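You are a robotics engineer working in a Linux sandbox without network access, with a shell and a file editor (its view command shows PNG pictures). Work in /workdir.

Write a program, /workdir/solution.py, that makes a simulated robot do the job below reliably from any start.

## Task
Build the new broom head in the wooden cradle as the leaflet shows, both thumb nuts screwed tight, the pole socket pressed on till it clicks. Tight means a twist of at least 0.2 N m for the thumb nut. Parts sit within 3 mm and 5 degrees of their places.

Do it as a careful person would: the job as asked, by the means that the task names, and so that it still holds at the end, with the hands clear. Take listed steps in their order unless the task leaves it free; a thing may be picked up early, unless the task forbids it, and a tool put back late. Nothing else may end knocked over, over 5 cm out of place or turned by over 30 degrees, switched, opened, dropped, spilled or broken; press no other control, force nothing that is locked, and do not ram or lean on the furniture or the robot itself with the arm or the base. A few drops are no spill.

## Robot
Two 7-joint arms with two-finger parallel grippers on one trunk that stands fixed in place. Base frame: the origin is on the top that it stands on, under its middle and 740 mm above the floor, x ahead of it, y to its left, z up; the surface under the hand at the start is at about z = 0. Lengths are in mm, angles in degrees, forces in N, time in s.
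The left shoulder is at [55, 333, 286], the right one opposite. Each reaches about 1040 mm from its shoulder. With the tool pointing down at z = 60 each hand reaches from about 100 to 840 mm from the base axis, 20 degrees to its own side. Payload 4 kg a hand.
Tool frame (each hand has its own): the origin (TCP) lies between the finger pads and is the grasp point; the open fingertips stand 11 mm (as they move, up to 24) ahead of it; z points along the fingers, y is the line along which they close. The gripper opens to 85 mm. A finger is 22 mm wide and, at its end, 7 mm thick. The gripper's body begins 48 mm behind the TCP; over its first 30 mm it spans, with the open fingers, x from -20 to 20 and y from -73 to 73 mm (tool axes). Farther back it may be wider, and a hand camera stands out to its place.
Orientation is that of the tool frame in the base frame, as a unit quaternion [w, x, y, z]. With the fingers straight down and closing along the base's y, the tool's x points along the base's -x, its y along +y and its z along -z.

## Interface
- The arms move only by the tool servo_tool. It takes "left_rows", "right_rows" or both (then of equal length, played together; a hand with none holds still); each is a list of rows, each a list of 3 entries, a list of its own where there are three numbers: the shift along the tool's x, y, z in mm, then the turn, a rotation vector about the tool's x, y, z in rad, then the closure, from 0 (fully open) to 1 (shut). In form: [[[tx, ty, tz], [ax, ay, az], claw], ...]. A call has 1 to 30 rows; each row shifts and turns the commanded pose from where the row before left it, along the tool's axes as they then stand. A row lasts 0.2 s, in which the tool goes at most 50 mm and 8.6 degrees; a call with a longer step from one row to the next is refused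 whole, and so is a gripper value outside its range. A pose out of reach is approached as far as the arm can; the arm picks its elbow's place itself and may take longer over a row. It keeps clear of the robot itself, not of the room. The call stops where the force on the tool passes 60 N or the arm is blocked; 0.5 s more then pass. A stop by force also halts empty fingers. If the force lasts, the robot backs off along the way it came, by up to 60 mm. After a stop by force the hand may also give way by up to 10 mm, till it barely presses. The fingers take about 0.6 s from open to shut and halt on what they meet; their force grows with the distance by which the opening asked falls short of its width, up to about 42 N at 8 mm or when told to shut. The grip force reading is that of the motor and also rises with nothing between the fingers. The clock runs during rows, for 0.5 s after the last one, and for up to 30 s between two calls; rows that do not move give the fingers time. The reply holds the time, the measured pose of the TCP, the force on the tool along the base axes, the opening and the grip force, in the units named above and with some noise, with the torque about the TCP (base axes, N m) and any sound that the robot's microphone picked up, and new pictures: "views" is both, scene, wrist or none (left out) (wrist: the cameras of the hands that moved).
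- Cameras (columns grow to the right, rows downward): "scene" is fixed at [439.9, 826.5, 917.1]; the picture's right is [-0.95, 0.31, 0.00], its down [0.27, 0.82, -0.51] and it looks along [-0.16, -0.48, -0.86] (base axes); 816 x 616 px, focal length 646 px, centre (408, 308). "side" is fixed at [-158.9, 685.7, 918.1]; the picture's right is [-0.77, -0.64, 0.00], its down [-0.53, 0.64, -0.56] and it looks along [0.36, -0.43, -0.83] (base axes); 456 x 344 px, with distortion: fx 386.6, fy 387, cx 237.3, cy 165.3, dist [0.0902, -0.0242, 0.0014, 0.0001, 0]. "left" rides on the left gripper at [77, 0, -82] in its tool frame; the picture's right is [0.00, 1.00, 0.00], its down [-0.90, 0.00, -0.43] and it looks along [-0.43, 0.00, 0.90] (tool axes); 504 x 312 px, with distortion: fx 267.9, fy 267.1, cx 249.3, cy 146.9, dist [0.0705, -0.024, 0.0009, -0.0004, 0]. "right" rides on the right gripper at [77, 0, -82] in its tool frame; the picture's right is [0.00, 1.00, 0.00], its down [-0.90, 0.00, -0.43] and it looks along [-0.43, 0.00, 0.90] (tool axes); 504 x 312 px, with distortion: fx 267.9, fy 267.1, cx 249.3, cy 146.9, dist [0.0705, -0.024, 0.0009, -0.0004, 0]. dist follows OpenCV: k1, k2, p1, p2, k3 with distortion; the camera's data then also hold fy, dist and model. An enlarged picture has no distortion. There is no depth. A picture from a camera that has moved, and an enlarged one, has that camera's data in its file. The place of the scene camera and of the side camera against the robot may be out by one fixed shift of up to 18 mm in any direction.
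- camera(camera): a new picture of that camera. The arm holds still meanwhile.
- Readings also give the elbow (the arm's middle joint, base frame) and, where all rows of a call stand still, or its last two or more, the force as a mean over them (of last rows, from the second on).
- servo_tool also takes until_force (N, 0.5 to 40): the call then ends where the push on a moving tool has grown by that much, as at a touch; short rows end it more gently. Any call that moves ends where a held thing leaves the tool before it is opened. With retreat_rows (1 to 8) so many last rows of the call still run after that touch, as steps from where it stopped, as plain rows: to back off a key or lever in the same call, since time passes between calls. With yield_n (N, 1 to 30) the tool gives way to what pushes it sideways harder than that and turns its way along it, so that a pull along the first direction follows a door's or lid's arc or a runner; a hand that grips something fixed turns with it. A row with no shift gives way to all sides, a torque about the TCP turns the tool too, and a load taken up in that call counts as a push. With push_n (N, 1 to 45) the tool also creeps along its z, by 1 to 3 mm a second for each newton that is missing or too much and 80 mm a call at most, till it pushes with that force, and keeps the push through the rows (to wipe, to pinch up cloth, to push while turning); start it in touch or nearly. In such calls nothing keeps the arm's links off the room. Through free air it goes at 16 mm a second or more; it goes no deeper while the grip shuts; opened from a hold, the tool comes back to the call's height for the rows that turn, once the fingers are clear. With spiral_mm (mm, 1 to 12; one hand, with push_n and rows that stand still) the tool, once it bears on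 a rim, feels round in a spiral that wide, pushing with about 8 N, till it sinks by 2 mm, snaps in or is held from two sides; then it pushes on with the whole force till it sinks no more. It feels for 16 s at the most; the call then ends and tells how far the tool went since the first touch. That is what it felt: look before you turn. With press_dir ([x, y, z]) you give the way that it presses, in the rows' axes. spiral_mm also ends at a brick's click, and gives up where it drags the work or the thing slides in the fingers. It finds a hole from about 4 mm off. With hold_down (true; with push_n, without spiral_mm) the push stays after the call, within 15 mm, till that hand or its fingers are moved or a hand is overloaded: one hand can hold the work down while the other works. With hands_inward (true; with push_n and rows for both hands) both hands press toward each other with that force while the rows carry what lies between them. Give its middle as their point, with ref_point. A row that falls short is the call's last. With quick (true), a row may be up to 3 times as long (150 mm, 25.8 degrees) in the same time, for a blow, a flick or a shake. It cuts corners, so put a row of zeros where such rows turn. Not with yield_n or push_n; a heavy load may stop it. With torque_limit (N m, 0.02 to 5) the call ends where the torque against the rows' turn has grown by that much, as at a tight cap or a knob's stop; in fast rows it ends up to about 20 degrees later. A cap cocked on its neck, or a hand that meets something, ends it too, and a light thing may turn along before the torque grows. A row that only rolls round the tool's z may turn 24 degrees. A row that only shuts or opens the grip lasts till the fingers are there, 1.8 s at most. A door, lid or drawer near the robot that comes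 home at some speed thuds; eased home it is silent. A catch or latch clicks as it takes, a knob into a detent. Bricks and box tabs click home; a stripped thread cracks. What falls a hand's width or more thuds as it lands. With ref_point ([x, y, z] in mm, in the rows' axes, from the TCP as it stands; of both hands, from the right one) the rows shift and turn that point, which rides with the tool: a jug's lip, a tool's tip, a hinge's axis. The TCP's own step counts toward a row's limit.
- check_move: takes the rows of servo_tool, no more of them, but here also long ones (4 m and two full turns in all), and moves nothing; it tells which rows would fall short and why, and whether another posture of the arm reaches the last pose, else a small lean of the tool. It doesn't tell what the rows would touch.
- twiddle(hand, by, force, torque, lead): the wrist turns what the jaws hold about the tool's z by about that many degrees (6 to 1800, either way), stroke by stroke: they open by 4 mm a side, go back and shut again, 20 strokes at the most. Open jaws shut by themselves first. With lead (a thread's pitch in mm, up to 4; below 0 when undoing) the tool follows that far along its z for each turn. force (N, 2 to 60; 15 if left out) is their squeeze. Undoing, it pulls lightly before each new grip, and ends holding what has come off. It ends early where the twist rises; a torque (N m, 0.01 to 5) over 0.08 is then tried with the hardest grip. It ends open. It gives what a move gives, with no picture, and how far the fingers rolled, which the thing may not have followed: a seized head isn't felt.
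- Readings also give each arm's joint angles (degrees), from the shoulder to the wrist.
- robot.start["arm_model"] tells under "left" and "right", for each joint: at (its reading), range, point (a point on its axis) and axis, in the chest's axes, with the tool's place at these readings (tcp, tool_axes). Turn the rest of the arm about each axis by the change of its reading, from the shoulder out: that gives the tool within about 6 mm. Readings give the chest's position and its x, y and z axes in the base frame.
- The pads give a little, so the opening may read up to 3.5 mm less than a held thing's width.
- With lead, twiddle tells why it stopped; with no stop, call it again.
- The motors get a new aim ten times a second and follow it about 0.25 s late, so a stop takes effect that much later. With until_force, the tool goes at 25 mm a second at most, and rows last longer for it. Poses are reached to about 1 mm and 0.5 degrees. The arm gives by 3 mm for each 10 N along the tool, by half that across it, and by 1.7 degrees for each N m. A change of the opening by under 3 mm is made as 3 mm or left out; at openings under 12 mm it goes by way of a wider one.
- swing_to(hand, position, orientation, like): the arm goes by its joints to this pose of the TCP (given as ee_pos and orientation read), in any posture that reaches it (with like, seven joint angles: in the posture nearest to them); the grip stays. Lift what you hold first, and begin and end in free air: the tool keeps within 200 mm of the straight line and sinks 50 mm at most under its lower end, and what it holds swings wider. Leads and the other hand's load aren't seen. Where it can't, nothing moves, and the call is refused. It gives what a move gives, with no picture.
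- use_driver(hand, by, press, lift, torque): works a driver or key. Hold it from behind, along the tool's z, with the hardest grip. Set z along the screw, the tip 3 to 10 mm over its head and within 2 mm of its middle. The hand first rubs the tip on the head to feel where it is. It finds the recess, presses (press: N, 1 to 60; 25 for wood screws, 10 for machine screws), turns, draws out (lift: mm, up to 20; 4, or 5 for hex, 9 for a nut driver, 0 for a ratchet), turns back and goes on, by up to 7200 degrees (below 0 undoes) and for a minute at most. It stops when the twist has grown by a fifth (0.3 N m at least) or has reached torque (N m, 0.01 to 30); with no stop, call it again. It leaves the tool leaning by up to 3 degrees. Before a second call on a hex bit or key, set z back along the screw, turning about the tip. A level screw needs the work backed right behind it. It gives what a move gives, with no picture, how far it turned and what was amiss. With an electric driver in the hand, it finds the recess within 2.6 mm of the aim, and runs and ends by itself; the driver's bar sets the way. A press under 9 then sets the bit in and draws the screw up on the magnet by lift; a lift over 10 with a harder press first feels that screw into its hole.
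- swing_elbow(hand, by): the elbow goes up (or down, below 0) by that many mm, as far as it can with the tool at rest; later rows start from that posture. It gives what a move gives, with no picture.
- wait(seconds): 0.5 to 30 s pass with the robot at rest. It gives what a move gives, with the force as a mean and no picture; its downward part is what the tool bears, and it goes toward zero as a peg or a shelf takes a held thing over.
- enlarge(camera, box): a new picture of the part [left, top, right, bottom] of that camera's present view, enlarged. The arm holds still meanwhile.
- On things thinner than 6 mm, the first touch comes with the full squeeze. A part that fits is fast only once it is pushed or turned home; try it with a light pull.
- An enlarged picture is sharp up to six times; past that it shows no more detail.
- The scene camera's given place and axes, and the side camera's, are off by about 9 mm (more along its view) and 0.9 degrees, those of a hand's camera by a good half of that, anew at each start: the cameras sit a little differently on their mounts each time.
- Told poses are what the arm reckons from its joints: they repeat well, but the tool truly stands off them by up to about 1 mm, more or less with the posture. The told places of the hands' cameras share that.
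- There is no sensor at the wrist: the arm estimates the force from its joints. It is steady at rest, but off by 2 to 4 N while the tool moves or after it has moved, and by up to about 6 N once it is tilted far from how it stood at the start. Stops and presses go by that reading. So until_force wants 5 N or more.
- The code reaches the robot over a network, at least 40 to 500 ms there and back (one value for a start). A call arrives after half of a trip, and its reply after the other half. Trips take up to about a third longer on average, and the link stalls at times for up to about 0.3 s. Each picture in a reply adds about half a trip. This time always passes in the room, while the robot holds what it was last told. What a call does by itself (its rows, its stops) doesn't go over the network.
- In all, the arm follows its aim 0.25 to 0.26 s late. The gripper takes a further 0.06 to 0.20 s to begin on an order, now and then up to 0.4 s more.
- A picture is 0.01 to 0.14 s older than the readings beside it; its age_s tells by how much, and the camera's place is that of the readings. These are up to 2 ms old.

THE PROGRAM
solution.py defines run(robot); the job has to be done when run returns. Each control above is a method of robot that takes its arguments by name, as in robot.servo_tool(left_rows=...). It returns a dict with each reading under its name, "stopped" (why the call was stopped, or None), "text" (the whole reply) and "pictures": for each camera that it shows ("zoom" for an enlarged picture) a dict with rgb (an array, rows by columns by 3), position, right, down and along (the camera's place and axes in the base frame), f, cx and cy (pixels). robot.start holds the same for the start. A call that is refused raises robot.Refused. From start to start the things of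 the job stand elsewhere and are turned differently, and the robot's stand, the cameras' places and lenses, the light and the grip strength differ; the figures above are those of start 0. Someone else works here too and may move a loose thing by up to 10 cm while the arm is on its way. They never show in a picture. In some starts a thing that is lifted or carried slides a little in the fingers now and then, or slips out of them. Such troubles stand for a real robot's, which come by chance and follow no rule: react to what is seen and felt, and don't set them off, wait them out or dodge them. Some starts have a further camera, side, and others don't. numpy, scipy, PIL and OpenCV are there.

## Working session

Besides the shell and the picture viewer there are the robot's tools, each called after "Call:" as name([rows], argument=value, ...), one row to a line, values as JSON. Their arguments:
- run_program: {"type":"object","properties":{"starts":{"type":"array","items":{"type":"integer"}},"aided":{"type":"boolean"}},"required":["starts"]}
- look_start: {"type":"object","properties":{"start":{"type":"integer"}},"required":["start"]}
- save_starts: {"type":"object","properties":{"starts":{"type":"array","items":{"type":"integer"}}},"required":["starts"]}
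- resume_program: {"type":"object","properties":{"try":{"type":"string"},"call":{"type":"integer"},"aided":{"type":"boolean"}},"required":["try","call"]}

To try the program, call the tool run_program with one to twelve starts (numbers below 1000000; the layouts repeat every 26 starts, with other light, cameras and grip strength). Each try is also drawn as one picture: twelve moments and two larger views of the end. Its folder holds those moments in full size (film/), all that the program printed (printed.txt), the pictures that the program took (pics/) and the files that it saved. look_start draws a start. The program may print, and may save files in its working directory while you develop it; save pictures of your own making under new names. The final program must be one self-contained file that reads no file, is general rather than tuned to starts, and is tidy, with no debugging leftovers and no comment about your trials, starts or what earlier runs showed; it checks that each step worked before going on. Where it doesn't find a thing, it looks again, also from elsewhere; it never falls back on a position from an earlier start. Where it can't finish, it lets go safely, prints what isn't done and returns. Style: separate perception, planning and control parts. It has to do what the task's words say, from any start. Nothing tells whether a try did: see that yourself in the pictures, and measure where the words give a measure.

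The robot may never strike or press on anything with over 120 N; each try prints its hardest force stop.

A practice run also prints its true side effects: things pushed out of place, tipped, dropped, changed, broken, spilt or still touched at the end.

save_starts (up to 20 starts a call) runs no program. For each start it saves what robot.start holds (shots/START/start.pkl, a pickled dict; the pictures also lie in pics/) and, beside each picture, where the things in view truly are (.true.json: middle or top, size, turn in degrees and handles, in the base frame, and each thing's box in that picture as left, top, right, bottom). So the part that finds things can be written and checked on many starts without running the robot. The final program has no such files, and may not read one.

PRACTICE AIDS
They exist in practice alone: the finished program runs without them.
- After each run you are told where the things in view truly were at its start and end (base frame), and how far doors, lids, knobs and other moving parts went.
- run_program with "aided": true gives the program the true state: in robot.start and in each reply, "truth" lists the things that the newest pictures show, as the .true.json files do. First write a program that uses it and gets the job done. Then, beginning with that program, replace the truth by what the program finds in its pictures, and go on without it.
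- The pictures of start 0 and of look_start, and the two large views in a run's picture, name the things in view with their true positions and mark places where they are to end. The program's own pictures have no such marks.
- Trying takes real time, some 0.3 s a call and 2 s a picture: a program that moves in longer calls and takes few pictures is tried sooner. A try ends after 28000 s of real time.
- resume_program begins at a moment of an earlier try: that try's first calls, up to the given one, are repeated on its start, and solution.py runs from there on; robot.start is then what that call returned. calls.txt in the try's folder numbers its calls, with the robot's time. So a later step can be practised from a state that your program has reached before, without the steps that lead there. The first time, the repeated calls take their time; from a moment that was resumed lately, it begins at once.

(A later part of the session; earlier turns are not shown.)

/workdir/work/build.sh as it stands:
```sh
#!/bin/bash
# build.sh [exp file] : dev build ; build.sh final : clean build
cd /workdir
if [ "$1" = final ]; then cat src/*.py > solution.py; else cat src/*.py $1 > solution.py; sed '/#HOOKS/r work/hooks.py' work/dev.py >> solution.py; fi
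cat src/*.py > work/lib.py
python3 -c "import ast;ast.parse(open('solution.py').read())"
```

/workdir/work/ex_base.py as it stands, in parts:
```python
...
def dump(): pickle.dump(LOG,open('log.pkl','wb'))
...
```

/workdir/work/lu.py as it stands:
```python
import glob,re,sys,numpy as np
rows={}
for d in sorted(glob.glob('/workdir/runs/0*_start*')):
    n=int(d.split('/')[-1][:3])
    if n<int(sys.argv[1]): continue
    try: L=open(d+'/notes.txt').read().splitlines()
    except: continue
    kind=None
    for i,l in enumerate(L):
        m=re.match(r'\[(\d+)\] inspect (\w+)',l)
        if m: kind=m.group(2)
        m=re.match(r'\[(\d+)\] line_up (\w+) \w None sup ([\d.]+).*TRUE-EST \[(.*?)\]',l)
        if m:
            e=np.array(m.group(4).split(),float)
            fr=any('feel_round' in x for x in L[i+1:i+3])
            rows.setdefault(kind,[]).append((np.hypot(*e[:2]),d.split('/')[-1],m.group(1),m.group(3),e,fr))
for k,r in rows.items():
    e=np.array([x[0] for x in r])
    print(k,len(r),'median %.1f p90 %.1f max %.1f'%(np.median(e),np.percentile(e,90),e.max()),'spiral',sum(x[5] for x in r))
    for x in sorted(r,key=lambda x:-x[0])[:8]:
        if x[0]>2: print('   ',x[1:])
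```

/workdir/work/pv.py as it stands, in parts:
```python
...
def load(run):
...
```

Call:
run_program(starts=[26149,5256,929,28007,28038,28069], aided=true)

```text
start 26149: the program ran to its end; ended at 1117 s after 454 calls; force stops 0; side effects: none; picture: runs/049_start26149/film.png
truly, at the start (base frame, mm): slotted frame middle [375.0, -56.0, 25.0], turned -103.0 degrees; bristle block middle [237.0, 333.0, 50.0], turned -119.0 degrees; bristle block middle [286.0, 306.0, 50.0], turned -119.0 degrees; bristle block middle [189.0, 245.0, 50.0], turned -119.0 degrees; bristle block middle [238.0, 218.0, 50.0], turned -119.0 degrees; squeegee strip middle [387.0, 245.0, 50.0], turned -88.0 degrees; head cover middle [251.0, -339.0, 23.0], turned 174.0 degrees; thumb nut middle [65.0, -66.0, 8.0], turned 132.0 degrees; thumb nut middle [393.0, -246.0, 8.0], turned 83.0 degrees; pole socket middle [297.0, -221.0, 14.0], turned -146.0 degrees; leaflet middle [566.0, -37.0, 133.0], turned -93.0 degrees; refill carton middle [610.0, -480.0, 60.0], turned -96.0 degrees; strip holder middle [386.0, 245.0, 15.0], turned -88.0 degrees; bristle holder middle [237.0, 276.0, 18.0], turned -119.0 degrees
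truly, at the end (base frame, mm): slotted frame middle [251.0, -39.0, 99.0], turned -90.0 degrees; bristle block middle [235.0, 7.0, 64.0], turned -90.0 degrees; bristle block middle [235.0, -86.0, 64.0], turned 91.0 degrees; bristle block middle [267.0, 7.0, 64.0], turned -90.0 degrees; bristle block middle [268.0, -85.0, 64.0], turned -90.0 degrees; squeegee strip middle [251.0, -38.0, 64.0], turned 90.0 degrees; head cover middle [250.0, -39.0, 109.0], turned 90.0 degrees; thumb nut middle [250.0, 63.0, 120.0], turned 135.0 degrees; thumb nut middle [251.0, -141.0, 120.0], turned 55.0 degrees; pole socket middle [250.0, -39.0, 145.0], turned 16.0 degrees
While fitting the nut: the fingers did not close on the nut.
The broom head is built.

start 5256: the program ran to its end; ended at 1022 s after 422 calls; force stops 0; side effects: none; picture: runs/049_start5256/film.png
truly, at the start (base frame, mm): slotted frame middle [238.0, -13.0, 25.0], turned -149.0 degrees; bristle block middle [195.0, 626.0, 50.0], turned -115.0 degrees; bristle block middle [245.0, 602.0, 50.0], turned -115.0 degrees; bristle block middle [152.0, 536.0, 50.0], turned -115.0 degrees; bristle block middle [203.0, 512.0, 50.0], turned -115.0 degrees; squeegee strip middle [357.0, 556.0, 50.0], turned -103.0 degrees; head cover middle [362.0, -198.0, 23.0], turned -178.0 degrees; thumb nut middle [508.0, -26.0, 8.0], turned -67.0 degrees; thumb nut middle [420.0, 181.0, 8.0], turned -28.0 degrees; pole socket middle [356.0, 155.0, 15.0], turned -116.0 degrees; bristle holder middle [199.0, 569.0, 18.0], turned -115.0 degrees; strip holder middle [355.0, 556.0, 15.0], turned -103.0 degrees; refill carton middle [610.0, -180.0, 60.0], turned -96.0 degrees; leaflet middle [563.0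, 312.0, 133.0], turned -91.0 degrees
truly, at the end (base frame, mm): slotted frame middle [251.0, 259.0, 99.0], turned -90.0 degrees; bristle block middle [268.0, 213.0, 64.0], turned 90.0 degrees; bristle block middle [267.0, 305.0, 64.0], turned 91.0 degrees; bristle block middle [235.0, 213.0, 64.0], turned 90.0 degrees; bristle block middle [234.0, 304.0, 64.0], turned 90.0 degrees; squeegee strip middle [251.0, 259.0, 64.0], turned 90.0 degrees; head cover middle [250.0, 259.0, 109.0], turned -90.0 degrees; thumb nut middle [250.0, 361.0, 120.0], turned -3.0 degrees; thumb nut middle [251.0, 157.0, 120.0], turned -55.0 degrees; pole socket middle [250.0, 259.0, 145.0], turned 40.0 degrees
The broom head is built.

start 929: the program ran to its end; ended at 1041 s after 424 calls; force stops 0; side effects: none; picture: runs/049_start929/film.png
truly, at the start (base frame, mm): slotted frame middle [375.0, -56.0, 25.0], turned -103.0 degrees; bristle block middle [237.0, 333.0, 50.0], turned -119.0 degrees; bristle block middle [286.0, 306.0, 50.0], turned -119.0 degrees; bristle block middle [189.0, 245.0, 50.0], turned -119.0 degrees; bristle block middle [238.0, 218.0, 50.0], turned -119.0 degrees; squeegee strip middle [387.0, 245.0, 50.0], turned -88.0 degrees; head cover middle [251.0, -339.0, 23.0], turned 174.0 degrees; thumb nut middle [65.0, -66.0, 8.0], turned 132.0 degrees; thumb nut middle [393.0, -246.0, 8.0], turned 83.0 degrees; pole socket middle [297.0, -221.0, 14.0], turned -146.0 degrees; strip holder middle [386.0, 245.0, 15.0], turned -88.0 degrees; leaflet middle [566.0, -37.0, 133.0], turned -93.0 degrees; bristle holder middle [237.0, 276.0, 18.0], turned -119.0 degrees; refill carton middle [610.0, -480.0, 60.0], turned -96.0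 degrees
truly, at the end (base frame, mm): slotted frame middle [251.0, -39.0, 99.0], turned -90.0 degrees; bristle block middle [235.0, 7.0, 64.0], turned -90.0 degrees; bristle block middle [235.0, -85.0, 64.0], turned 90.0 degrees; bristle block middle [268.0, -85.0, 64.0], turned -90.0 degrees; bristle block middle [267.0, 7.0, 64.0], turned -90.0 degrees; squeegee strip middle [252.0, -40.0, 64.0], turned -90.0 degrees; head cover middle [251.0, -39.0, 109.0], turned 90.0 degrees; thumb nut middle [251.0, 63.0, 120.0], turned 107.0 degrees; thumb nut middle [251.0, -141.0, 120.0], turned 55.0 degrees; pole socket middle [251.0, -39.0, 145.0], turned 7.0 degrees
The broom head is built.

start 28007: the program ran to its end; ended at 1000 s after 395 calls; force stops 0; side effects: none; picture: runs/049_start28007/film.png
truly, at the start (base frame, mm): slotted frame middle [422.0, -2.0, 25.0], turned -73.0 degrees; bristle block middle [201.0, 273.0, 50.0], turned -101.0 degrees; bristle block middle [256.0, 262.0, 50.0], turned -101.0 degrees; bristle block middle [183.0, 174.0, 50.0], turned -101.0 degrees; bristle block middle [238.0, 164.0, 50.0], turned -101.0 degrees; squeegee strip middle [443.0, 258.0, 50.0], turned -86.0 degrees; head cover middle [224.0, -371.0, 23.0], turned 133.0 degrees; thumb nut middle [399.0, -259.0, 8.0], turned -50.0 degrees; thumb nut middle [404.0, -206.0, 8.0], turned 65.0 degrees; pole socket middle [487.0, -494.0, 15.0], turned -176.0 degrees; leaflet middle [604.0, -90.0, 133.0], turned -92.0 degrees; strip holder middle [442.0, 258.0, 15.0], turned -86.0 degrees; bristle holder middle [219.0, 218.0, 18.0], turned -101.0 degrees
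truly, at the end (base frame, mm): slotted frame middle [301.0, -90.0, 99.0], turned -90.0 degrees; bristle block middle [285.0, -43.0, 64.0], turned -90.0 degrees; bristle block middle [318.0, -44.0, 64.0], turned -90.0 degrees; bristle block middle [285.0, -135.0, 64.0], turned -90.0 degrees; bristle block middle [318.0, -136.0, 64.0], turned -90.0 degrees; squeegee strip middle [301.0, -90.0, 64.0], turned 90.0 degrees; head cover middle [301.0, -90.0, 109.0], turned 90.0 degrees; thumb nut middle [301.0, -192.0, 120.0], turned -74.0 degrees; thumb nut middle [301.0, 12.0, 120.0], turned 12.0 degrees; pole socket middle [301.0, -90.0, 145.0], turned 152.0 degrees
The broom head is built.

start 28038: the program ran to its end; ended at 1198 s after 435 calls; force stops 0; side effects: none; picture: runs/049_start28038/film.png
truly, at the start (base frame, mm): slotted frame middle [423.0, 206.0, 25.0], turned 84.0 degrees; bristle block middle [303.0, 538.0, 50.0], turned -100.0 degrees; bristle block middle [358.0, 529.0, 50.0], turned -100.0 degrees; bristle block middle [286.0, 440.0, 50.0], turned -100.0 degrees; bristle block middle [341.0, 430.0, 50.0], turned -100.0 degrees; squeegee strip middle [431.0, 503.0, 50.0], turned -91.0 degrees; head cover middle [123.0, -77.0, 23.0], turned 90.0 degrees; thumb nut middle [315.0, -231.0, 8.0], turned 34.0 degrees; thumb nut middle [440.0, -7.0, 8.0], turned 46.0 degrees; pole socket middle [524.0, -136.0, 15.0], turned 69.0 degrees; strip holder middle [430.0, 503.0, 15.0], turned -91.0 degrees; bristle holder middle [322.0, 484.0, 18.0], turned -100.0 degrees; leaflet middle [588.0, 235.0, 133.0], turned -87.0 degrees
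truly, at the end (base frame, mm): slotted frame middle [301.0, 210.0, 99.0], turned 90.0 degrees; bristle block middle [285.0, 164.0, 64.0], turned 90.0 degrees; bristle block middle [318.0, 165.0, 64.0], turned -90.0 degrees; bristle block middle [284.0, 257.0, 64.0], turned 90.0 degrees; bristle block middle [318.0, 256.0, 64.0], turned -90.0 degrees; squeegee strip middle [301.0, 210.0, 64.0], turned -90.0 degrees; head cover middle [301.0, 210.0, 109.0], turned 90.0 degrees; thumb nut middle [301.0, 108.0, 120.0], turned 41.0 degrees; thumb nut middle [301.0, 312.0, 120.0], turned 49.0 degrees; pole socket middle [301.0, 210.0, 145.0], turned 41.0 degrees
The broom head is built.

start 28069: the program ran to its end; ended at 1096 s after 453 calls; force stops 0; side effects: none; picture: runs/049_start28069/film.png
truly, at the start (base frame, mm): slotted frame middle [421.0, -97.0, 25.0], turned -101.0 degrees; bristle block middle [164.0, 259.0, 50.0], turned -75.0 degrees; bristle block middle [218.0, 274.0, 50.0], turned -75.0 degrees; bristle block middle [190.0, 163.0, 50.0], turned -75.0 degrees; bristle block middle [244.0, 178.0, 50.0], turned -75.0 degrees; squeegee strip middle [348.0, 223.0, 50.0], turned -101.0 degrees; head cover middle [192.0, -349.0, 23.0], turned -75.0 degrees; thumb nut middle [183.0, -164.0, 8.0], turned 165.0 degrees; thumb nut middle [475.0, -322.0, 8.0], turned -167.0 degrees; pole socket middle [381.0, -403.0, 15.0], turned -50.0 degrees; leaflet middle [602.0, -76.0, 133.0], turned -88.0 degrees; strip holder middle [347.0, 223.0, 15.0], turned -101.0 degrees; refill carton middle [660.0, -530.0, 60.0], turned -96.0 degrees; bristle holder middle [204.0, 218.0, 18.0], turned -75.0 degrees
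truly, at the end (base frame, mm): slotted frame middle [300.0, -90.0, 99.0], turned -90.0 degrees; bristle block middle [284.0, -44.0, 64.0], turned -90.0 degrees; bristle block middle [317.0, -44.0, 64.0], turned -90.0 degrees; bristle block middle [284.0, -136.0, 64.0], turned -90.0 degrees; bristle block middle [317.0, -136.0, 64.0], turned -90.0 degrees; squeegee strip middle [300.0, -89.0, 64.0], turned -90.0 degrees; head cover middle [301.0, -90.0, 109.0], turned -90.0 degrees; thumb nut middle [300.0, -192.0, 120.0], turned 170.0 degrees; thumb nut middle [300.0, 12.0, 120.0], turned -106.0 degrees; pole socket middle [300.0, -90.0, 146.0], turned 150.0 degrees
The broom head is built.
```

```bash
cd /workdir && python3 work/lu.py 49; grep -h "watch\|TROUBLE\|Error" runs/049_*/notes.txt | cut -c1-190; grep -B5 -A14 "Error" runs/049_start26149/notes.txt | cut -c1-190
```

```text
strip 6 median 0.9 p90 1.2 max 1.2 spiral 1
block 24 median 0.7 p90 1.4 max 1.6 spiral 8
cover 6 median 1.3 p90 1.8 max 2.1 spiral 2
    ('049_start28038', '245', '0.00', array([-2.1, -0.1,  0.6]), True)
nut 12 median 1.1 p90 2.4 max 2.5 spiral 2
    ('049_start28038', '317', '0.63', array([-2.5,  0.3,  0.6]), False)
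    ('049_start929', '306', '0.63', array([-0.8,  2.3,  0.6]), False)
socket 6 median 0.7 p90 1.2 max 1.5 spiral 0
[301] Error close_on off [ 1.2  0.3 -0.8  0.1 -0.  -0. ] w 0.0 26.8 tipz 2.8 grasp [   0.    -5.2   28.4 -119.3  119.3   15.7]
[301] pick TROUBLE the fingers did not close on the nut
[301] bring TROUBLE the fingers did not close on the nut
[150] watch block l True sup 0.52 mid [286.4 165.8  62.8] moved [-2.1  1.6 -9.3  1.   1.4  0.5] TRUE-EST [-1.4  0.2  1.2]
[220] watch block l True sup 0.48 mid [282.9 258.1  65.4] moved [-0.6  1.  -1.   0.7  0.2  0.4] TRUE-EST [-0.9 -0.1 -1.4]
[87] watch strip l True sup 0.78 mid [300.9 -88.8  63.7] moved [-1.4 -2.5 -3.8 -0.5 -0.5  0.3] TRUE-EST [-1.9  0.8  0.3]
[160] watch block r True sup 0.50 mid [ 282.7 -136.4   61. ] moved [ -1.1  -0.2 -11.6   0.1   1.8  -1.3] TRUE-EST [-0.7 -1.6  3. ]
[290] examine nut l True sup 0.78 mid [ 250.6 -140.   120.5] moved [ 0.8  0.2 -5.8  0.2 -0.3  0. ] TRUE-EST [-0.6 -1.  -0.5]
[290] fasten ----- None h 0.6
[290] plan 
[294] inspect nut l True sup 0.80 mid [ 65.  -64.8   8. ] moved [ 0.6  0.8  0.  -0.  -0.  -0. ] TRUE-EST [ 0.  -1.2  0. ]
[297] inspect nut l True sup 0.76 mid [ 64.7 -64.6   8. ] moved [-0.3  0.2  0.   0.  -0.  -0. ] TRUE-EST [ 0.3 -1.4  0. ]
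[301] Error close_on off [ 1.2  0.3 -0.8  0.1 -0.  -0. ] w 0.0 26.8 tipz 2.8 grasp [   0.    -5.2   28.4 -119.3  119.3   15.7]
[301] pick TROUBLE the fingers did not close on the nut
[301] bring TROUBLE the fingers did not close on the nut
[304] let_go 1
[311] examine cover l True sup 0.68 mid [248.8 -38.4 109.7] moved [ 1.3  0.7  1.1  0.2 -0.2  0.3] TRUE-EST [ 0.2 -0.6 -0.7]
[317] take_stock missing [] cr0.36 le0.24 ca0.28 st0.00 bl0.00 so0.41 fr0.79 st0.90 bl0.76 bl0.86 bl0.72 bl0.73 co0.68 nu0.78 nu0.67
[317] recover 
[317] plan 
[321] inspect nut l True sup 0.80 mid [120.8 -67.7   8. ] moved [ 0.1 -0.7 -0.   0.   0.  -0. ] TRUE-EST [-0.8 -1.3 -0. ]
[324] inspect nut l True sup 0.67 mid [120.7 -67.6   8. ] moved [-0.1  0.1 -0.   0.  -0.  -0. ] TRUE-EST [-0.7 -1.4 -0. ]
[330] pick left cost 4.6 tilt 0 w 26.2 t 766
[333] line_up frame l None sup 0.78 mid [249.5 -38.6  98.4] moved [ 0.6  0.8  0.   0.  -0.   0.3] TRUE-EST [-0.5 -0.4  0.6]
[336] touch_down err [-0.3 -0.1  0.7] F [0.2, -1.4, 2.3]
[345] examine nut l True sup 0.77 mid [249.2  64.1 126.6] moved [ 0.7  1.   0.5  0.3 -0.2  0. ] TRUE-EST [-0.2 -1.1 -0.6]
[345] bring ----- seated True h 1.3 real 876
```

```bash
cd /workdir && rm -rf work/src_v10 && cp -r src work/src_v10 && work/build.sh final && sed -n 1,45p solution.py; wc -l solution.py; grep -n "print(\|open(\|truth\|pickle\|TODO\|debug" solution.py; python3 -m pyflakes solution.py 2>&1 | head; python3 - <<'E'
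import ast,re,collections
s=open('/workdir/solution.py').read();t=ast.parse(s)
names=[n.name for n in ast.walk(t) if isinstance(n,(ast.FunctionDef,ast.ClassDef))]+[x.id for n in t.body if isinstance(n,ast.Assign) for x in ast.walk(n.targets[0]) if isinstance(x,ast.Name)]
w=collections.Counter(re.findall(r'\w+',s))
print('unused',[n for n in names if w[n]<2])
E
md5sum solution.py
```

```text
"""Builds the broom head in its cradle.

Lengths are in mm and angles in degrees; poses are 4 x 4 matrices in the base frame.
The file runs from geometry and part models over perception, planning and control to the job.
"""
import functools
import itertools
from typing import NamedTuple

import cv2
import numpy as np
from scipy.ndimage import distance_transform_edt, gaussian_filter
from scipy.sparse.csgraph import dijkstra
from scipy.spatial.transform import Rotation

HANDS = ("left", "right")


class Trouble(Exception):
    """A step did not work out."""


class Dropped(Trouble):
    """A part has left the fingers near a point."""

    def __init__(self, point):
        super().__init__("the part slipped out of the fingers")
        self.point = point


class NoWay(Trouble):
    """An arm cannot get where it is wanted."""


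# ======================================================================================
# Geometry
# ======================================================================================

def pose_of(rotation, position):
    pose = np.eye(4)
    pose[:3, :3] = rotation
    pose[:3, 3] = position
    return pose


2655 solution.py
2579:            print(f"While centring the head: {error}.")
2623:                print(f"While fitting the {kind}: {error}.")
2644:                print(f"While standing back: {trouble}.")
2651:        print("The broom head is built.")
2654:        print(f"Stopped because {trouble}. Not done: {left}.")
python3.13: No module named pyflakes
unused ['run']
6e14b2b9ee57cb3d54ae558a164c6b6c  solution.py
```

Call:
run_program(starts=[20,21,22,23,24,25])

```text
start 20: the program ran to its end; ended at 1228 s after 425 calls; force stops 0; side effects: none; picture: runs/050_start20/film.png
truly, at the start (base frame, mm): slotted frame middle [456.0, -11.0, 25.0], turned 81.0 degrees; bristle block middle [231.0, 331.0, 50.0], turned -53.0 degrees; bristle block middle [276.0, 364.0, 50.0], turned -53.0 degrees; bristle block middle [292.0, 251.0, 50.0], turned -53.0 degrees; bristle block middle [337.0, 285.0, 50.0], turned -53.0 degrees; squeegee strip middle [484.0, 269.0, 50.0], turned -70.0 degrees; head cover middle [321.0, -436.0, 23.0], turned -114.0 degrees; thumb nut middle [428.0, -488.0, 8.0], turned -28.0 degrees; thumb nut middle [378.0, -9.0, 8.0], turned 10.0 degrees; pole socket middle [151.0, -244.0, 15.0], turned -18.0 degrees; leaflet middle [620.0, -93.0, 133.0], turned -89.0 degrees; strip holder middle [483.0, 268.0, 15.0], turned -70.0 degrees; bristle holder middle [284.0, 308.0, 18.0], turned -53.0 degrees
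truly, at the end (base frame, mm): slotted frame middle [300.0, -41.0, 99.0], turned 90.0 degrees; bristle block middle [284.0, 5.0, 64.0], turned -89.0 degrees; bristle block middle [317.0, 5.0, 64.0], turned -90.0 degrees; bristle block middle [285.0, -87.0, 64.0], turned -90.0 degrees; bristle block middle [318.0, -87.0, 64.0], turned -90.0 degrees; squeegee strip middle [301.0, -40.0, 64.0], turned -90.0 degrees; head cover middle [300.0, -40.0, 109.0], turned -89.0 degrees; thumb nut middle [301.0, -143.0, 120.0], turned 38.0 degrees; thumb nut middle [300.0, 61.0, 120.0], turned 11.0 degrees; pole socket middle [301.0, -40.0, 145.0], turned 151.0 degrees
The broom head is built.

start 21: the program ran to its end; ended at 1160 s after 415 calls; force stops 0; side effects: none; picture: runs/050_start21/film.png
truly, at the start (base frame, mm): slotted frame middle [468.0, -202.0, 25.0], turned -86.0 degrees; bristle block middle [256.0, 286.0, 50.0], turned -95.0 degrees; bristle block middle [312.0, 281.0, 50.0], turned -95.0 degrees; bristle block middle [247.0, 186.0, 50.0], turned -95.0 degrees; bristle block middle [303.0, 181.0, 50.0], turned -95.0 degrees; squeegee strip middle [416.0, 192.0, 50.0], turned -80.0 degrees; head cover middle [172.0, -442.0, 23.0], turned 79.0 degrees; thumb nut middle [350.0, -326.0, 8.0], turned -156.0 degrees; thumb nut middle [393.0, -136.0, 8.0], turned 95.0 degrees; pole socket middle [255.0, -286.0, 15.0], turned 164.0 degrees; strip holder middle [415.0, 192.0, 15.0], turned -80.0 degrees; bristle holder middle [280.0, 233.0, 18.0], turned -95.0 degrees; leaflet middle [616.0, -8.0, 133.0], turned -90.0 degrees; refill carton middle [660.0, -530.0, 60.0], turned -96.0 degrees
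truly, at the end (base frame, mm): slotted frame middle [300.0, -90.0, 99.0], turned -90.0 degrees; bristle block middle [284.0, -44.0, 64.0], turned -90.0 degrees; bristle block middle [317.0, -44.0, 64.0], turned 90.0 degrees; bristle block middle [285.0, -136.0, 64.0], turned -90.0 degrees; bristle block middle [318.0, -136.0, 64.0], turned -90.0 degrees; squeegee strip middle [300.0, -89.0, 64.0], turned -90.0 degrees; head cover middle [300.0, -90.0, 108.0], turned 90.0 degrees; thumb nut middle [301.0, -192.0, 120.0], turned 171.0 degrees; thumb nut middle [300.0, 12.0, 120.0], turned 33.0 degrees; pole socket middle [300.0, -90.0, 145.0], turned 30.0 degrees
The broom head is built.

start 22: the program ran to its end; ended at 1487 s after 601 calls; force stops 0; side effects: none; picture: runs/050_start22/film.png
truly, at the start (base frame, mm): slotted frame middle [427.0, -134.0, 25.0], turned -80.0 degrees; bristle block middle [290.0, 244.0, 50.0], turned -81.0 degrees; bristle block middle [345.0, 252.0, 50.0], turned -81.0 degrees; bristle block middle [305.0, 145.0, 50.0], turned -81.0 degrees; bristle block middle [360.0, 153.0, 50.0], turned -81.0 degrees; squeegee strip middle [468.0, 227.0, 50.0], turned -94.0 degrees; head cover middle [251.0, -488.0, 23.0], turned -160.0 degrees; thumb nut middle [363.0, -334.0, 8.0], turned 115.0 degrees; thumb nut middle [215.0, -69.0, 8.0], turned 21.0 degrees; pole socket middle [191.0, -250.0, 15.0], turned -156.0 degrees; leaflet middle [606.0, -131.0, 133.0], turned -93.0 degrees; bristle holder middle [325.0, 198.0, 18.0], turned -81.0 degrees; strip holder middle [466.0, 227.0, 15.0], turned -94.0 degrees; refill carton middle [660.0, -530.0, 60.0], turned -96.0 degrees
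truly, at the end (base frame, mm): slotted frame middle [300.0, -90.0, 99.0], turned -90.0 degrees; bristle block middle [283.0, -44.0, 64.0], turned -90.0 degrees; bristle block middle [316.0, -45.0, 64.0], turned -90.0 degrees; bristle block middle [283.0, -137.0, 64.0], turned -90.0 degrees; bristle block middle [317.0, -137.0, 64.0], turned -90.0 degrees; squeegee strip middle [300.0, -90.0, 64.0], turned 90.0 degrees; head cover middle [300.0, -90.0, 109.0], turned -90.0 degrees; thumb nut middle [300.0, -192.0, 120.0], turned 57.0 degrees; thumb nut middle [300.0, 12.0, 120.0], turned -17.0 degrees; pole socket middle [300.0, -90.0, 145.0], turned 57.0 degrees
While fitting the cover: the part slipped out of the fingers.
While fitting the socket: the part slipped out of the fingers.
While fitting the socket: the socket was not seen to be home.
The broom head is built.

start 23: the program ran to its end; ended at 1312 s after 530 calls; force stops 0; side effects: none; picture: runs/050_start23/film.png
truly, at the start (base frame, mm): slotted frame middle [437.0, -98.0, 25.0], turned -77.0 degrees; bristle block middle [224.0, 275.0, 50.0], turned -86.0 degrees; bristle block middle [280.0, 279.0, 50.0], turned -86.0 degrees; bristle block middle [231.0, 175.0, 50.0], turned -86.0 degrees; bristle block middle [287.0, 179.0, 50.0], turned -86.0 degrees; squeegee strip middle [413.0, 218.0, 50.0], turned -97.0 degrees; head cover middle [201.0, -167.0, 23.0], turned 79.0 degrees; thumb nut middle [376.0, -251.0, 8.0], turned 99.0 degrees; thumb nut middle [336.0, -525.0, 8.0], turned 5.0 degrees; pole socket middle [330.0, -335.0, 15.0], turned -97.0 degrees; strip holder middle [412.0, 218.0, 15.0], turned -97.0 degrees; leaflet middle [608.0, -14.0, 133.0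], turned -91.0 degrees; bristle holder middle [255.0, 227.0, 18.0], turned -86.0 degrees
truly, at the end (base frame, mm): slotted frame middle [300.0, -91.0, 99.0], turned -90.0 degrees; bristle block middle [316.0, -45.0, 64.0], turned -90.0 degrees; bristle block middle [283.0, -45.0, 64.0], turned -90.0 degrees; bristle block middle [284.0, -137.0, 64.0], turned -90.0 degrees; bristle block middle [317.0, -137.0, 64.0], turned -90.0 degrees; squeegee strip middle [301.0, -90.0, 64.0], turned 90.0 degrees; head cover middle [300.0, -91.0, 109.0], turned 90.0 degrees; thumb nut middle [300.0, 11.0, 120.0], turned 104.0 degrees; thumb nut middle [301.0, -193.0, 120.0], turned -9.0 degrees; pole socket middle [300.0, -91.0, 145.0], turned 151.0 degrees
While fitting the strip: the part slipped out of the fingers.
While fitting the cover: no cover was found that a hand can take.
While fitting the cover: no cover was found that a hand can take.
While fitting the nut: the fingers did not close on the nut.
The broom head is built.

start 24: the program ran to its end; ended at 1103 s after 449 calls; force stops 0; side effects: none; picture: runs/050_start24/film.png
truly, at the start (base frame, mm): slotted frame middle [388.0, -23.0, 25.0], turned 106.0 degrees; bristle block middle [186.0, 302.0, 50.0], turned -68.0 degrees; bristle block middle [238.0, 324.0, 50.0], turned -68.0 degrees; bristle block middle [224.0, 210.0, 50.0], turned -68.0 degrees; bristle block middle [276.0, 231.0, 50.0], turned -68.0 degrees; squeegee strip middle [391.0, 300.0, 50.0], turned -93.0 degrees; head cover middle [192.0, -447.0, 23.0], turned 6.0 degrees; thumb nut middle [398.0, -406.0, 8.0], turned 105.0 degrees; thumb nut middle [92.0, -204.0, 8.0], turned 148.0 degrees; pole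 socket middle [327.0, -180.0, 15.0], turned 157.0 degrees; leaflet middle [565.0, -37.0, 133.0], turned -91.0 degrees; strip holder middle [390.0, 300.0, 15.0], turned -93.0 degrees; bristle holder middle [231.0, 267.0, 18.0], turned -68.0 degrees; refill carton middle [610.0, -480.0, 60.0], turned -96.0 degrees
truly, at the end (base frame, mm): slotted frame middle [250.0, -40.0, 99.0], turned 90.0 degrees; bristle block middle [234.0, 6.0, 64.0], turned 90.0 degrees; bristle block middle [267.0, 6.0, 64.0], turned -89.0 degrees; bristle block middle [234.0, -86.0, 64.0], turned -89.0 degrees; bristle block middle [267.0, -86.0, 64.0], turned -89.0 degrees; squeegee strip middle [251.0, -39.0, 64.0], turned -90.0 degrees; head cover middle [250.0, -40.0, 109.0], turned 91.0 degrees; thumb nut middle [251.0, -142.0, 120.0], turned 110.0 degrees; thumb nut middle [250.0, 62.0, 120.0], turned -148.0 degrees; pole socket middle [250.0, -40.0, 145.0], turned 32.0 degrees
The broom head is built.

start 25: the program ran to its end; ended at 4018 s after 1593 calls; force stops 0; side effects: head nut0 on the floor; picture: runs/050_start25/film.png
truly, at the start (base frame, mm): slotted frame middle [422.0, 14.0, 25.0], turned -101.0 degrees; bristle block middle [163.0, 320.0, 50.0], turned -63.0 degrees; bristle block middle [213.0, 345.0, 50.0], turned -63.0 degrees; bristle block middle [208.0, 230.0, 50.0], turned -63.0 degrees; bristle block middle [258.0, 255.0, 50.0], turned -63.0 degrees; squeegee strip middle [439.0, 301.0, 50.0], turned -74.0 degrees; head cover middle [74.0, -190.0, 23.0], turned 156.0 degrees; thumb nut middle [376.0, -497.0, 8.0], turned 51.0 degrees; thumb nut middle [404.0, -207.0, 8.0], turned 124.0 degrees; pole socket middle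 [369.0, -375.0, 15.0], turned 41.0 degrees; strip holder middle [438.0, 300.0, 15.0], turned -74.0 degrees; leaflet middle [624.0, -45.0, 133.0], turned -90.0 degrees; bristle holder middle [210.0, 288.0, 18.0], turned -63.0 degrees
truly, at the end (base frame, mm): 
While fitting the nut: the nut is not where it was let go.
While fitting the nut: no nut was found that a hand can take.
While fitting the nut: no nut was found that a hand can take.
While fitting the nut: no nut was found that a hand can take.
While fitting the nut: no nut was found that a hand can take.
While fitting the nut: no nut was found that a hand can take.
While fitting the nut: no nut was found that a hand can take.
While fitting the nut: no nut was found that a hand can take.
While fitting the nut: no nut was found that a hand can take.
While fitting the nut: no nut was found that a hand can take.
While fitting the nut: no nut was found that a hand can take.
While fitting the nut: no nut was found that a hand can take.
Stopped because no nut was found that a hand can take. Not done: nut, socket.
```

```bash
cd /workdir/runs/050_start25 && ls; ls film; ls pics | wc -l; grep -n twiddle calls.txt; sed -n 236,345p calls.txt | awk '{printf "%s:%s:%s ", $1,$2,substr($4,1,5)}'; echo; ls pics | grep png | sed -n 85,150p | tr '\n' ' '; cat pics/$(ls pics | grep json | sed -n 100p)
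```

```text
calls.txt
film
film.png
pics
printed.txt
solution.py
00_0s.png
01_70s.png
02_175s.png
03_321s.png
04_509s.png
05_920s.png
06_1339s.png
07_1669s.png
08_2055s.png
09_2677s.png
10_3312s.png
11_4018s.png
1368
293:293 671.7 s twiddle
294:294 743.2 s twiddle
295:295 784.2 s twiddle
236:508.9:servo 237:510.0:servo 238:511.9:servo 239:513.7:servo 240:515.2:servo 241:516.2:servo 242:522.5:swing 243:523.9:swing 244:524.1:camer 245:525.2:servo 246:526.7:servo 247:528.9:servo 248:531.2:servo 249:548.9:servo 250:550.3:servo 251:551.4:servo 252:552.7:servo 253:554.4:servo 254:557.2:swing 255:557.4:camer 256:557.8:enlar 257:561.2:swing 258:561.5:camer 259:565.1:swing 260:565.3:camer 261:565.7:enlar 262:567.3:servo 263:567.6:camer 264:567.9:enlar 265:569.4:servo 266:570.5:servo 267:572.4:servo 268:574.3:servo 269:575.8:servo 270:576.7:servo 271:578.8:swing 272:580.1:swing 273:580.4:camer 274:581.7:servo 275:583.2:servo 276:585.7:servo 277:586.9:servo 278:588.2:servo 279:589.9:servo 280:592.6:swing 281:592.9:camer 282:593.2:enlar 283:595.8:swing 284:598.1:swing 285:598.3:camer 286:598.6:enlar 287:603.5:swing 288:603.7:camer 289:604.1:enlar 290:606.4:servo 291:607.5:servo 292:609.2:servo 293:671.7:twidd 294:743.2:twidd 295:784.2:twidd 296:785.3:servo 297:786.7:servo 298:788.4:servo 299:792.3:swing 300:792.5:camer 301:792.8:enlar 302:795.6:swing 303:798.2:swing 304:798.5:camer 305:798.8:enlar 306:804.1:swing 307:809.3:swing 308:809.5:camer 309:809.9:enlar 310:811.5:servo 311:811.7:camer 312:812.1:enlar 313:813.6:servo 314:814.7:servo 315:816.6:servo 316:818.4:servo 317:820.0:servo 318:820.9:servo 319:825.1:swing 320:825.3:camer 321:826.6:servo 322:828.1:servo 323:830.8:servo 324:832.1:servo 325:833.4:servo 326:835.1:servo 327:837.5:swing 328:837.7:camer 329:838.0:enlar 330:842.2:swing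 331:842.4:camer 332:842.7:enlar 333:844.6:swing 334:844.8:camer 335:848.1:swing 336:848.3:camer 337:848.6:enlar 338:851.2:swing 339:851.5:camer 340:854.8:swing 341:855.1:camer 342:859.9:swing 343:860.1:camer 344:868.1:swing 345:871.9:swing 
1112_right.png 1114_right.png 1116_right.png 1118_right.png 111_zoom.png 1122_left.png 1123_zoom.png 1126_left.png 1127_zoom.png 1131_left.png 1132_zoom.png 1138_right.png 1139_zoom.png 1142_right.png 1143_zoom.png 1146_right.png 1147_zoom.png 1150_left.png 1152_left.png 1154_left.png 1156_left.png 1158_left.png 1160_left.png 1163_right.png 1165_right.png 1167_right.png 1169_right.png 1171_right.png 1173_right.png 1177_left.png 1178_zoom.png 117_right.png 1183_left.png 1184_zoom.png 1186_left.png 1187_zoom.png 1189_left.png 118_zoom.png 1190_zoom.png 1194_right.png 1195_zoom.png 1197_right.png 1198_zoom.png 1200_right.png 1202_right.png 1204_right.png 1207_left.png 1209_left.png 120_right.png 1211_left.png 1213_left.png 1215_left.png 1217_left.png 121_zoom.png 1220_right.png 1222_right.png 1224_right.png 1226_right.png 1228_right.png 1230_right.png 1232_right.png 1234_right.png 1236_right.png 1240_left.png 1241_zoom.png 1244_left.png {"position": [327.5, -167.9, 228.8], "right": [-0.3452, 0.9385, -0.0004], "down": [0.6606, 0.2432, 0.7103], "along": [0.6667, 0.2449, -0.7039], "f": 267.9, "cx": 249.3, "cy": 146.9, "fy": 267.1, "dist": [0.0705, -0.024, 0.0009, -0.0004, 0], "model": "radial", "age_s": 0.049}
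```

View /workdir/runs/050_start25/film.png

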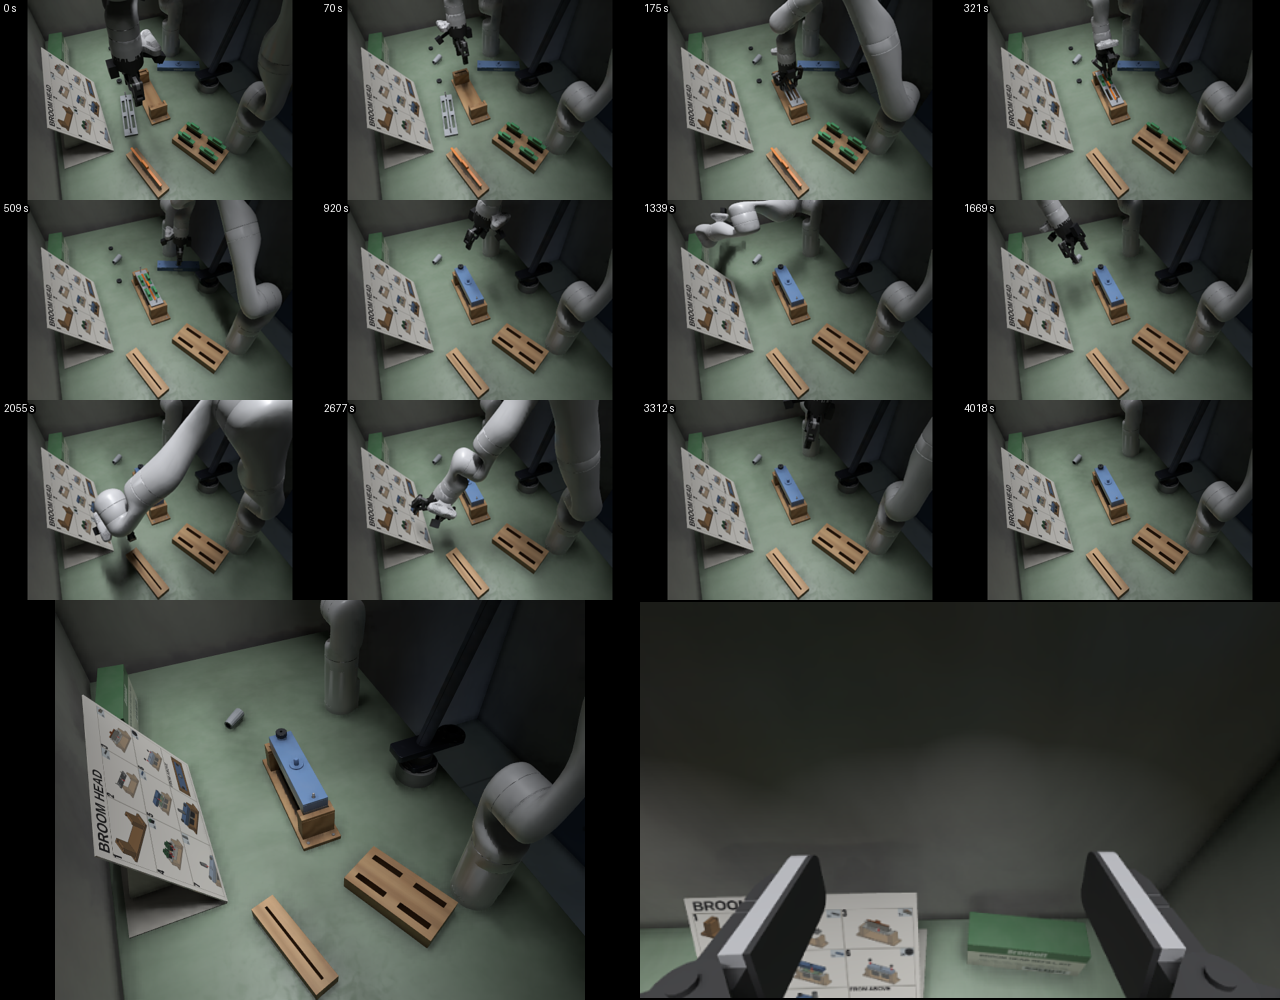

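```bash
cd /workdir/runs/050_start25 && python3 - <<'E'
import re,glob,cv2,numpy as np,json
n=0;m={}
for l in open('calls.txt'):
    p=l.split()
    m[int(p[0])]=p[3]
pics=sorted(glob.glob('pics/*.png'),key=lambda s:int(re.findall(r'\d+',s)[0]))
pics=[p for p in pics if not p.startswith('pics/000')]
cams=[i for i in m if m[i] in('camera','enlarge')]
print(len(pics),len(cams))
d=dict(zip(cams,pics))
ims=[]
for i in (273,308,311,312,320,328,329,331,332):
    im=cv2.imread(d[i]);im=cv2.resize(im,(504,312));im=(255*(im/255.)**.7).astype(np.uint8);cv2.putText(im,str(i),(5,20),0,.7,(0,0,255),2);ims.append(im)
    j=json.load(open(d[i][:-3]+'json'));print(i,d[i],j['position'],j['along'],j['right'])
cv2.imwrite('/workdir/work/m.png',np.vstack([np.hstack(ims[i:i+3]) for i in(0,3,6)]))
E
```

```text
680 680
273 pics/309_left.png [338.4, -208.8, 283.1] [-0.2182, 0.3681, -0.9038] [-0.865, -0.5018, 0.0044]
308 pics/347_right.png [336.0, -563.3, 233.2] [0.2169, 0.3751, -0.9013] [-0.8664, 0.4993, -0.0007]
311 pics/350_right.png [337.8, -562.6, 162.8] [0.2167, 0.3757, -0.901] [-0.8663, 0.4996, 0.0]
312 pics/351_zoom.png [337.9, -562.7, 163.0] [0.2171, 0.3754, -0.9011] [-0.8664, 0.4994, -0.0006]
320 pics/359_right.png [367.1, 98.9, 282.0] [-0.3694, -0.2108, -0.905] [0.5004, -0.8658, -0.0026]
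328 pics/368_right.png [501.7, -9.2, 303.8] [-0.7226, 0.2615, -0.6399] [-0.3403, -0.9403, 0.0001]
329 pics/369_zoom.png [501.5, -9.1, 304.0] [-0.7224, 0.2608, -0.6404] [-0.3396, -0.9406, -0.0]
331 pics/371_right.png [136.8, 200.8, 304.7] [0.5872, -0.4923, -0.6425] [0.7619, 0.0681, 0.6441]
332 pics/372_zoom.png [136.9, 200.8, 304.7] [0.5868, -0.4923, -0.6429] [0.7621, 0.0675, 0.6439]
```

View /workdir/work/m.png

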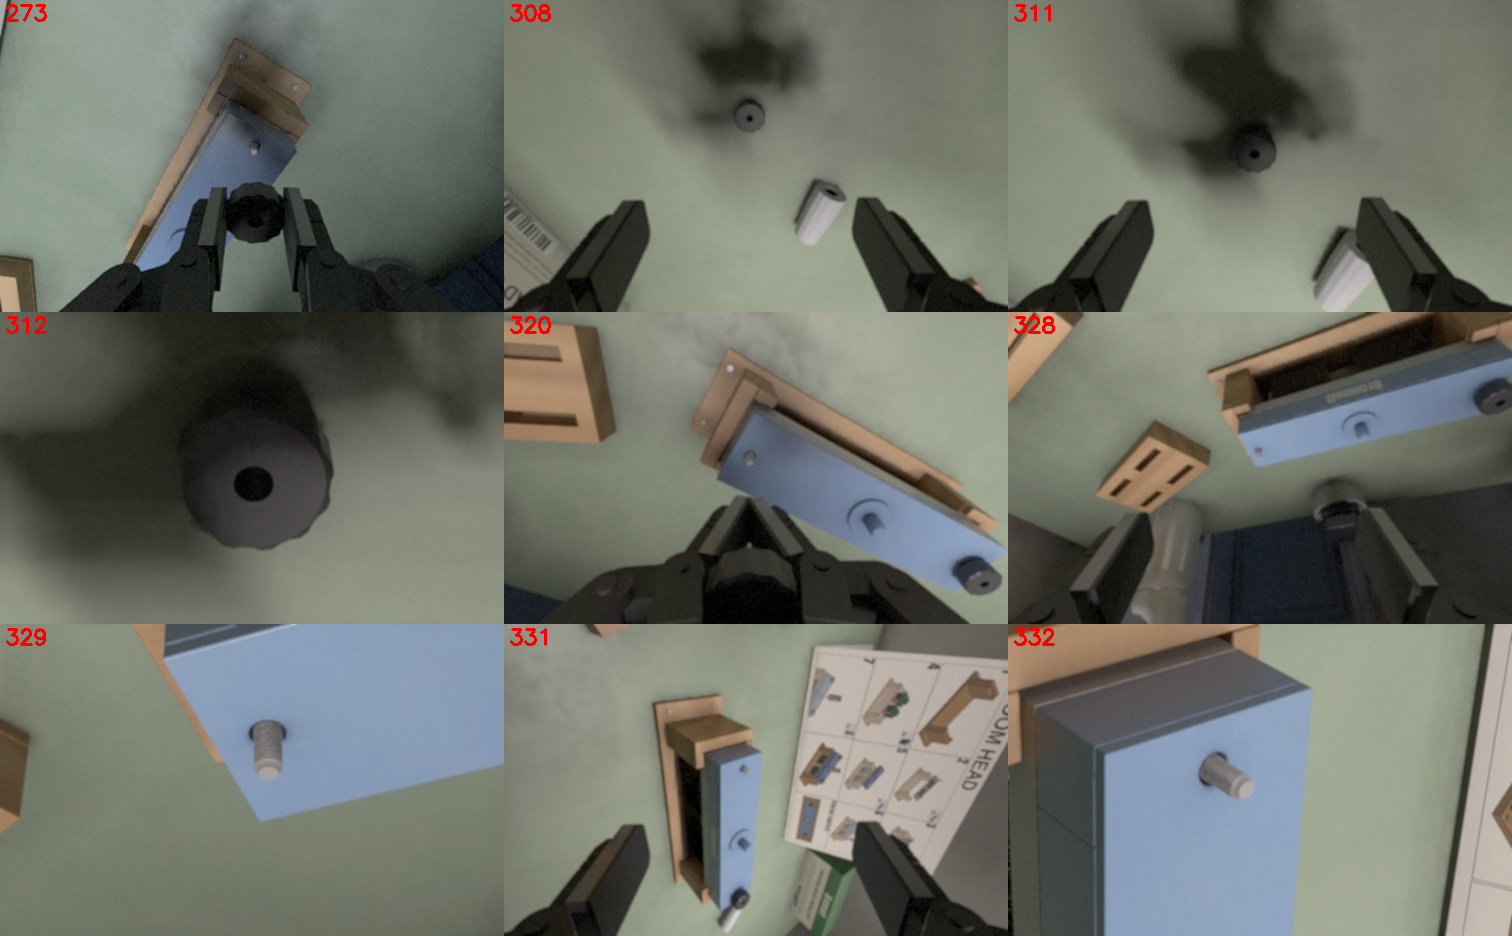

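```bash
cd /workdir && cat > solution.py <<'E'
import pickle
def run(robot):
    print(robot.start["text"][:1500])
    r = robot.camera(camera="right")
    print([t for t in r["truth"] if "nut" in t["name"]])
    z = robot.enlarge(camera="right", box=[125, 156, 377, 312])
    s = robot.camera(camera="scene")
    print([t for t in s["truth"] if "nut" in t["name"]])
    pickle.dump((robot.start, r, z, s), open("probe.pkl", "wb"))
E
```

```text
(no output)
```

Call:
resume_program(try="050_start25", call=319, aided=true)

```text
start 25: the program ran to its end; ended at 826 s after 3 calls; force stops 0; side effects: head nut0 is still touched; picture: runs/051_start25/film.png
truly, at the start (base frame, mm): slotted frame middle [422.0, 14.0, 25.0], turned -101.0 degrees; bristle block middle [163.0, 320.0, 50.0], turned -63.0 degrees; bristle block middle [213.0, 345.0, 50.0], turned -63.0 degrees; bristle block middle [208.0, 230.0, 50.0], turned -63.0 degrees; bristle block middle [258.0, 255.0, 50.0], turned -63.0 degrees; squeegee strip middle [439.0, 301.0, 50.0], turned -74.0 degrees; head cover middle [74.0, -190.0, 23.0], turned 156.0 degrees; thumb nut middle [376.0, -497.0, 8.0], turned 51.0 degrees; thumb nut middle [404.0, -207.0, 8.0], turned 124.0 degrees; pole socket middle [369.0, -375.0, 15.0], turned 41.0 degrees; strip holder middle [438.0, 300.0, 15.0], turned -74.0 degrees; leaflet middle [624.0, -45.0, 133.0], turned -90.0 degrees; bristle holder middle [210.0, 288.0, 18.0], turned -63.0 degrees
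truly, at the end (base frame, mm): slotted frame middle [299.0, -41.0, 99.0], turned -90.0 degrees; bristle block middle [282.0, 5.0, 64.0], turned -90.0 degrees; bristle block middle [283.0, -87.0, 64.0], turned -90.0 degrees; bristle block middle [315.0, 6.0, 64.0], turned -90.0 degrees; bristle block middle [315.0, -87.0, 64.0], turned -90.0 degrees; squeegee strip middle [299.0, -40.0, 64.0], turned -90.0 degrees; head cover middle [299.0, -41.0, 109.0], turned 90.0 degrees; thumb nut middle [304.0, 63.0, 222.0], turned -164.0 degrees; thumb nut middle [299.0, -143.0, 120.0], turned 104.0 degrees; pole socket middle [369.0, -375.0, 15.0], turned 41.0 degrees; bristle holder middle [210.0, 288.0, 18.0], turned -63.0 degrees; strip holder middle [439.0, 300.0, 15.0], turned -74.0 degrees; leaflet middle [624.0, -45.0, 133.0], turned -90.0 degrees
clock: 825.1
left_ee_pos: [413.6, 328.7, 763.4]
left_orientation: [-0.002, 0.82, -0.001, 0.572]
left_ft_force: [-1.2, 0.3, 3.5]
left_moment: [0.55, 0.58, 0.32]
left_gripper_width: 85.1
left_grip_force: 0.1
left_joint angles: [-0.3, -24.9, -0.1, 74.7, 0.0, 60.4, 0.2]
left_elbow: [-117.0, 334.9, 668.0]
right_ee_pos: [301.1, 61.4, 199.8]
right_orientation: [-0.002, 0.966, 0.259, 0.002]
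right_ft_force: [-1.0, 2.1, 0.2]
right_moment: [-0.24, -0.25, -0.08]
right_gripper_width: 24.7
right_grip_force: 35.9
right_joint angles: [50.6, 26.7, -11.1, 93.1, 5.8, 60.5, -33.5]
right_elbow: [183.0, -188.0, 662.1]
chest position: [0.1, -0.1, 285.8]
chest axes: [[1.0, 0.0, 0.0], [0.0, 1.0, 0.0], [0.0, 0.0, 1.0]]
[{'name': 'thumb nut', 'centre': [304.0, 63.0, 222.0], 'size': [27.0, 27.0, 16.0], 'yaw': -164.0, 'tilt': 6, 'foot_top_z': [212.0, 232.0]}, {'name': 'thumb nut', 'centre': [299.0, -143.0, 120.0], 'size': [27.0, 27.0, 16.0], 'yaw': 104.0, 'tilt': 0, 'foot_top_z': [112.0, 128.0]}]
[{'name': 'thumb nut', 'centre': [304.0, 63.0, 222.0], 'size': [27.0, 27.0, 16.0], 'yaw': -164.0, 'tilt': 6, 'foot_top_z': [212.0, 232.0]}, {'name': 'thumb nut', 'centre': [299.0, -143.0, 120.0], 'size': [27.0, 27.0, 16.0], 'yaw': 104.0, 'tilt': 0, 'foot_top_z': [112.0, 128.0]}]
```

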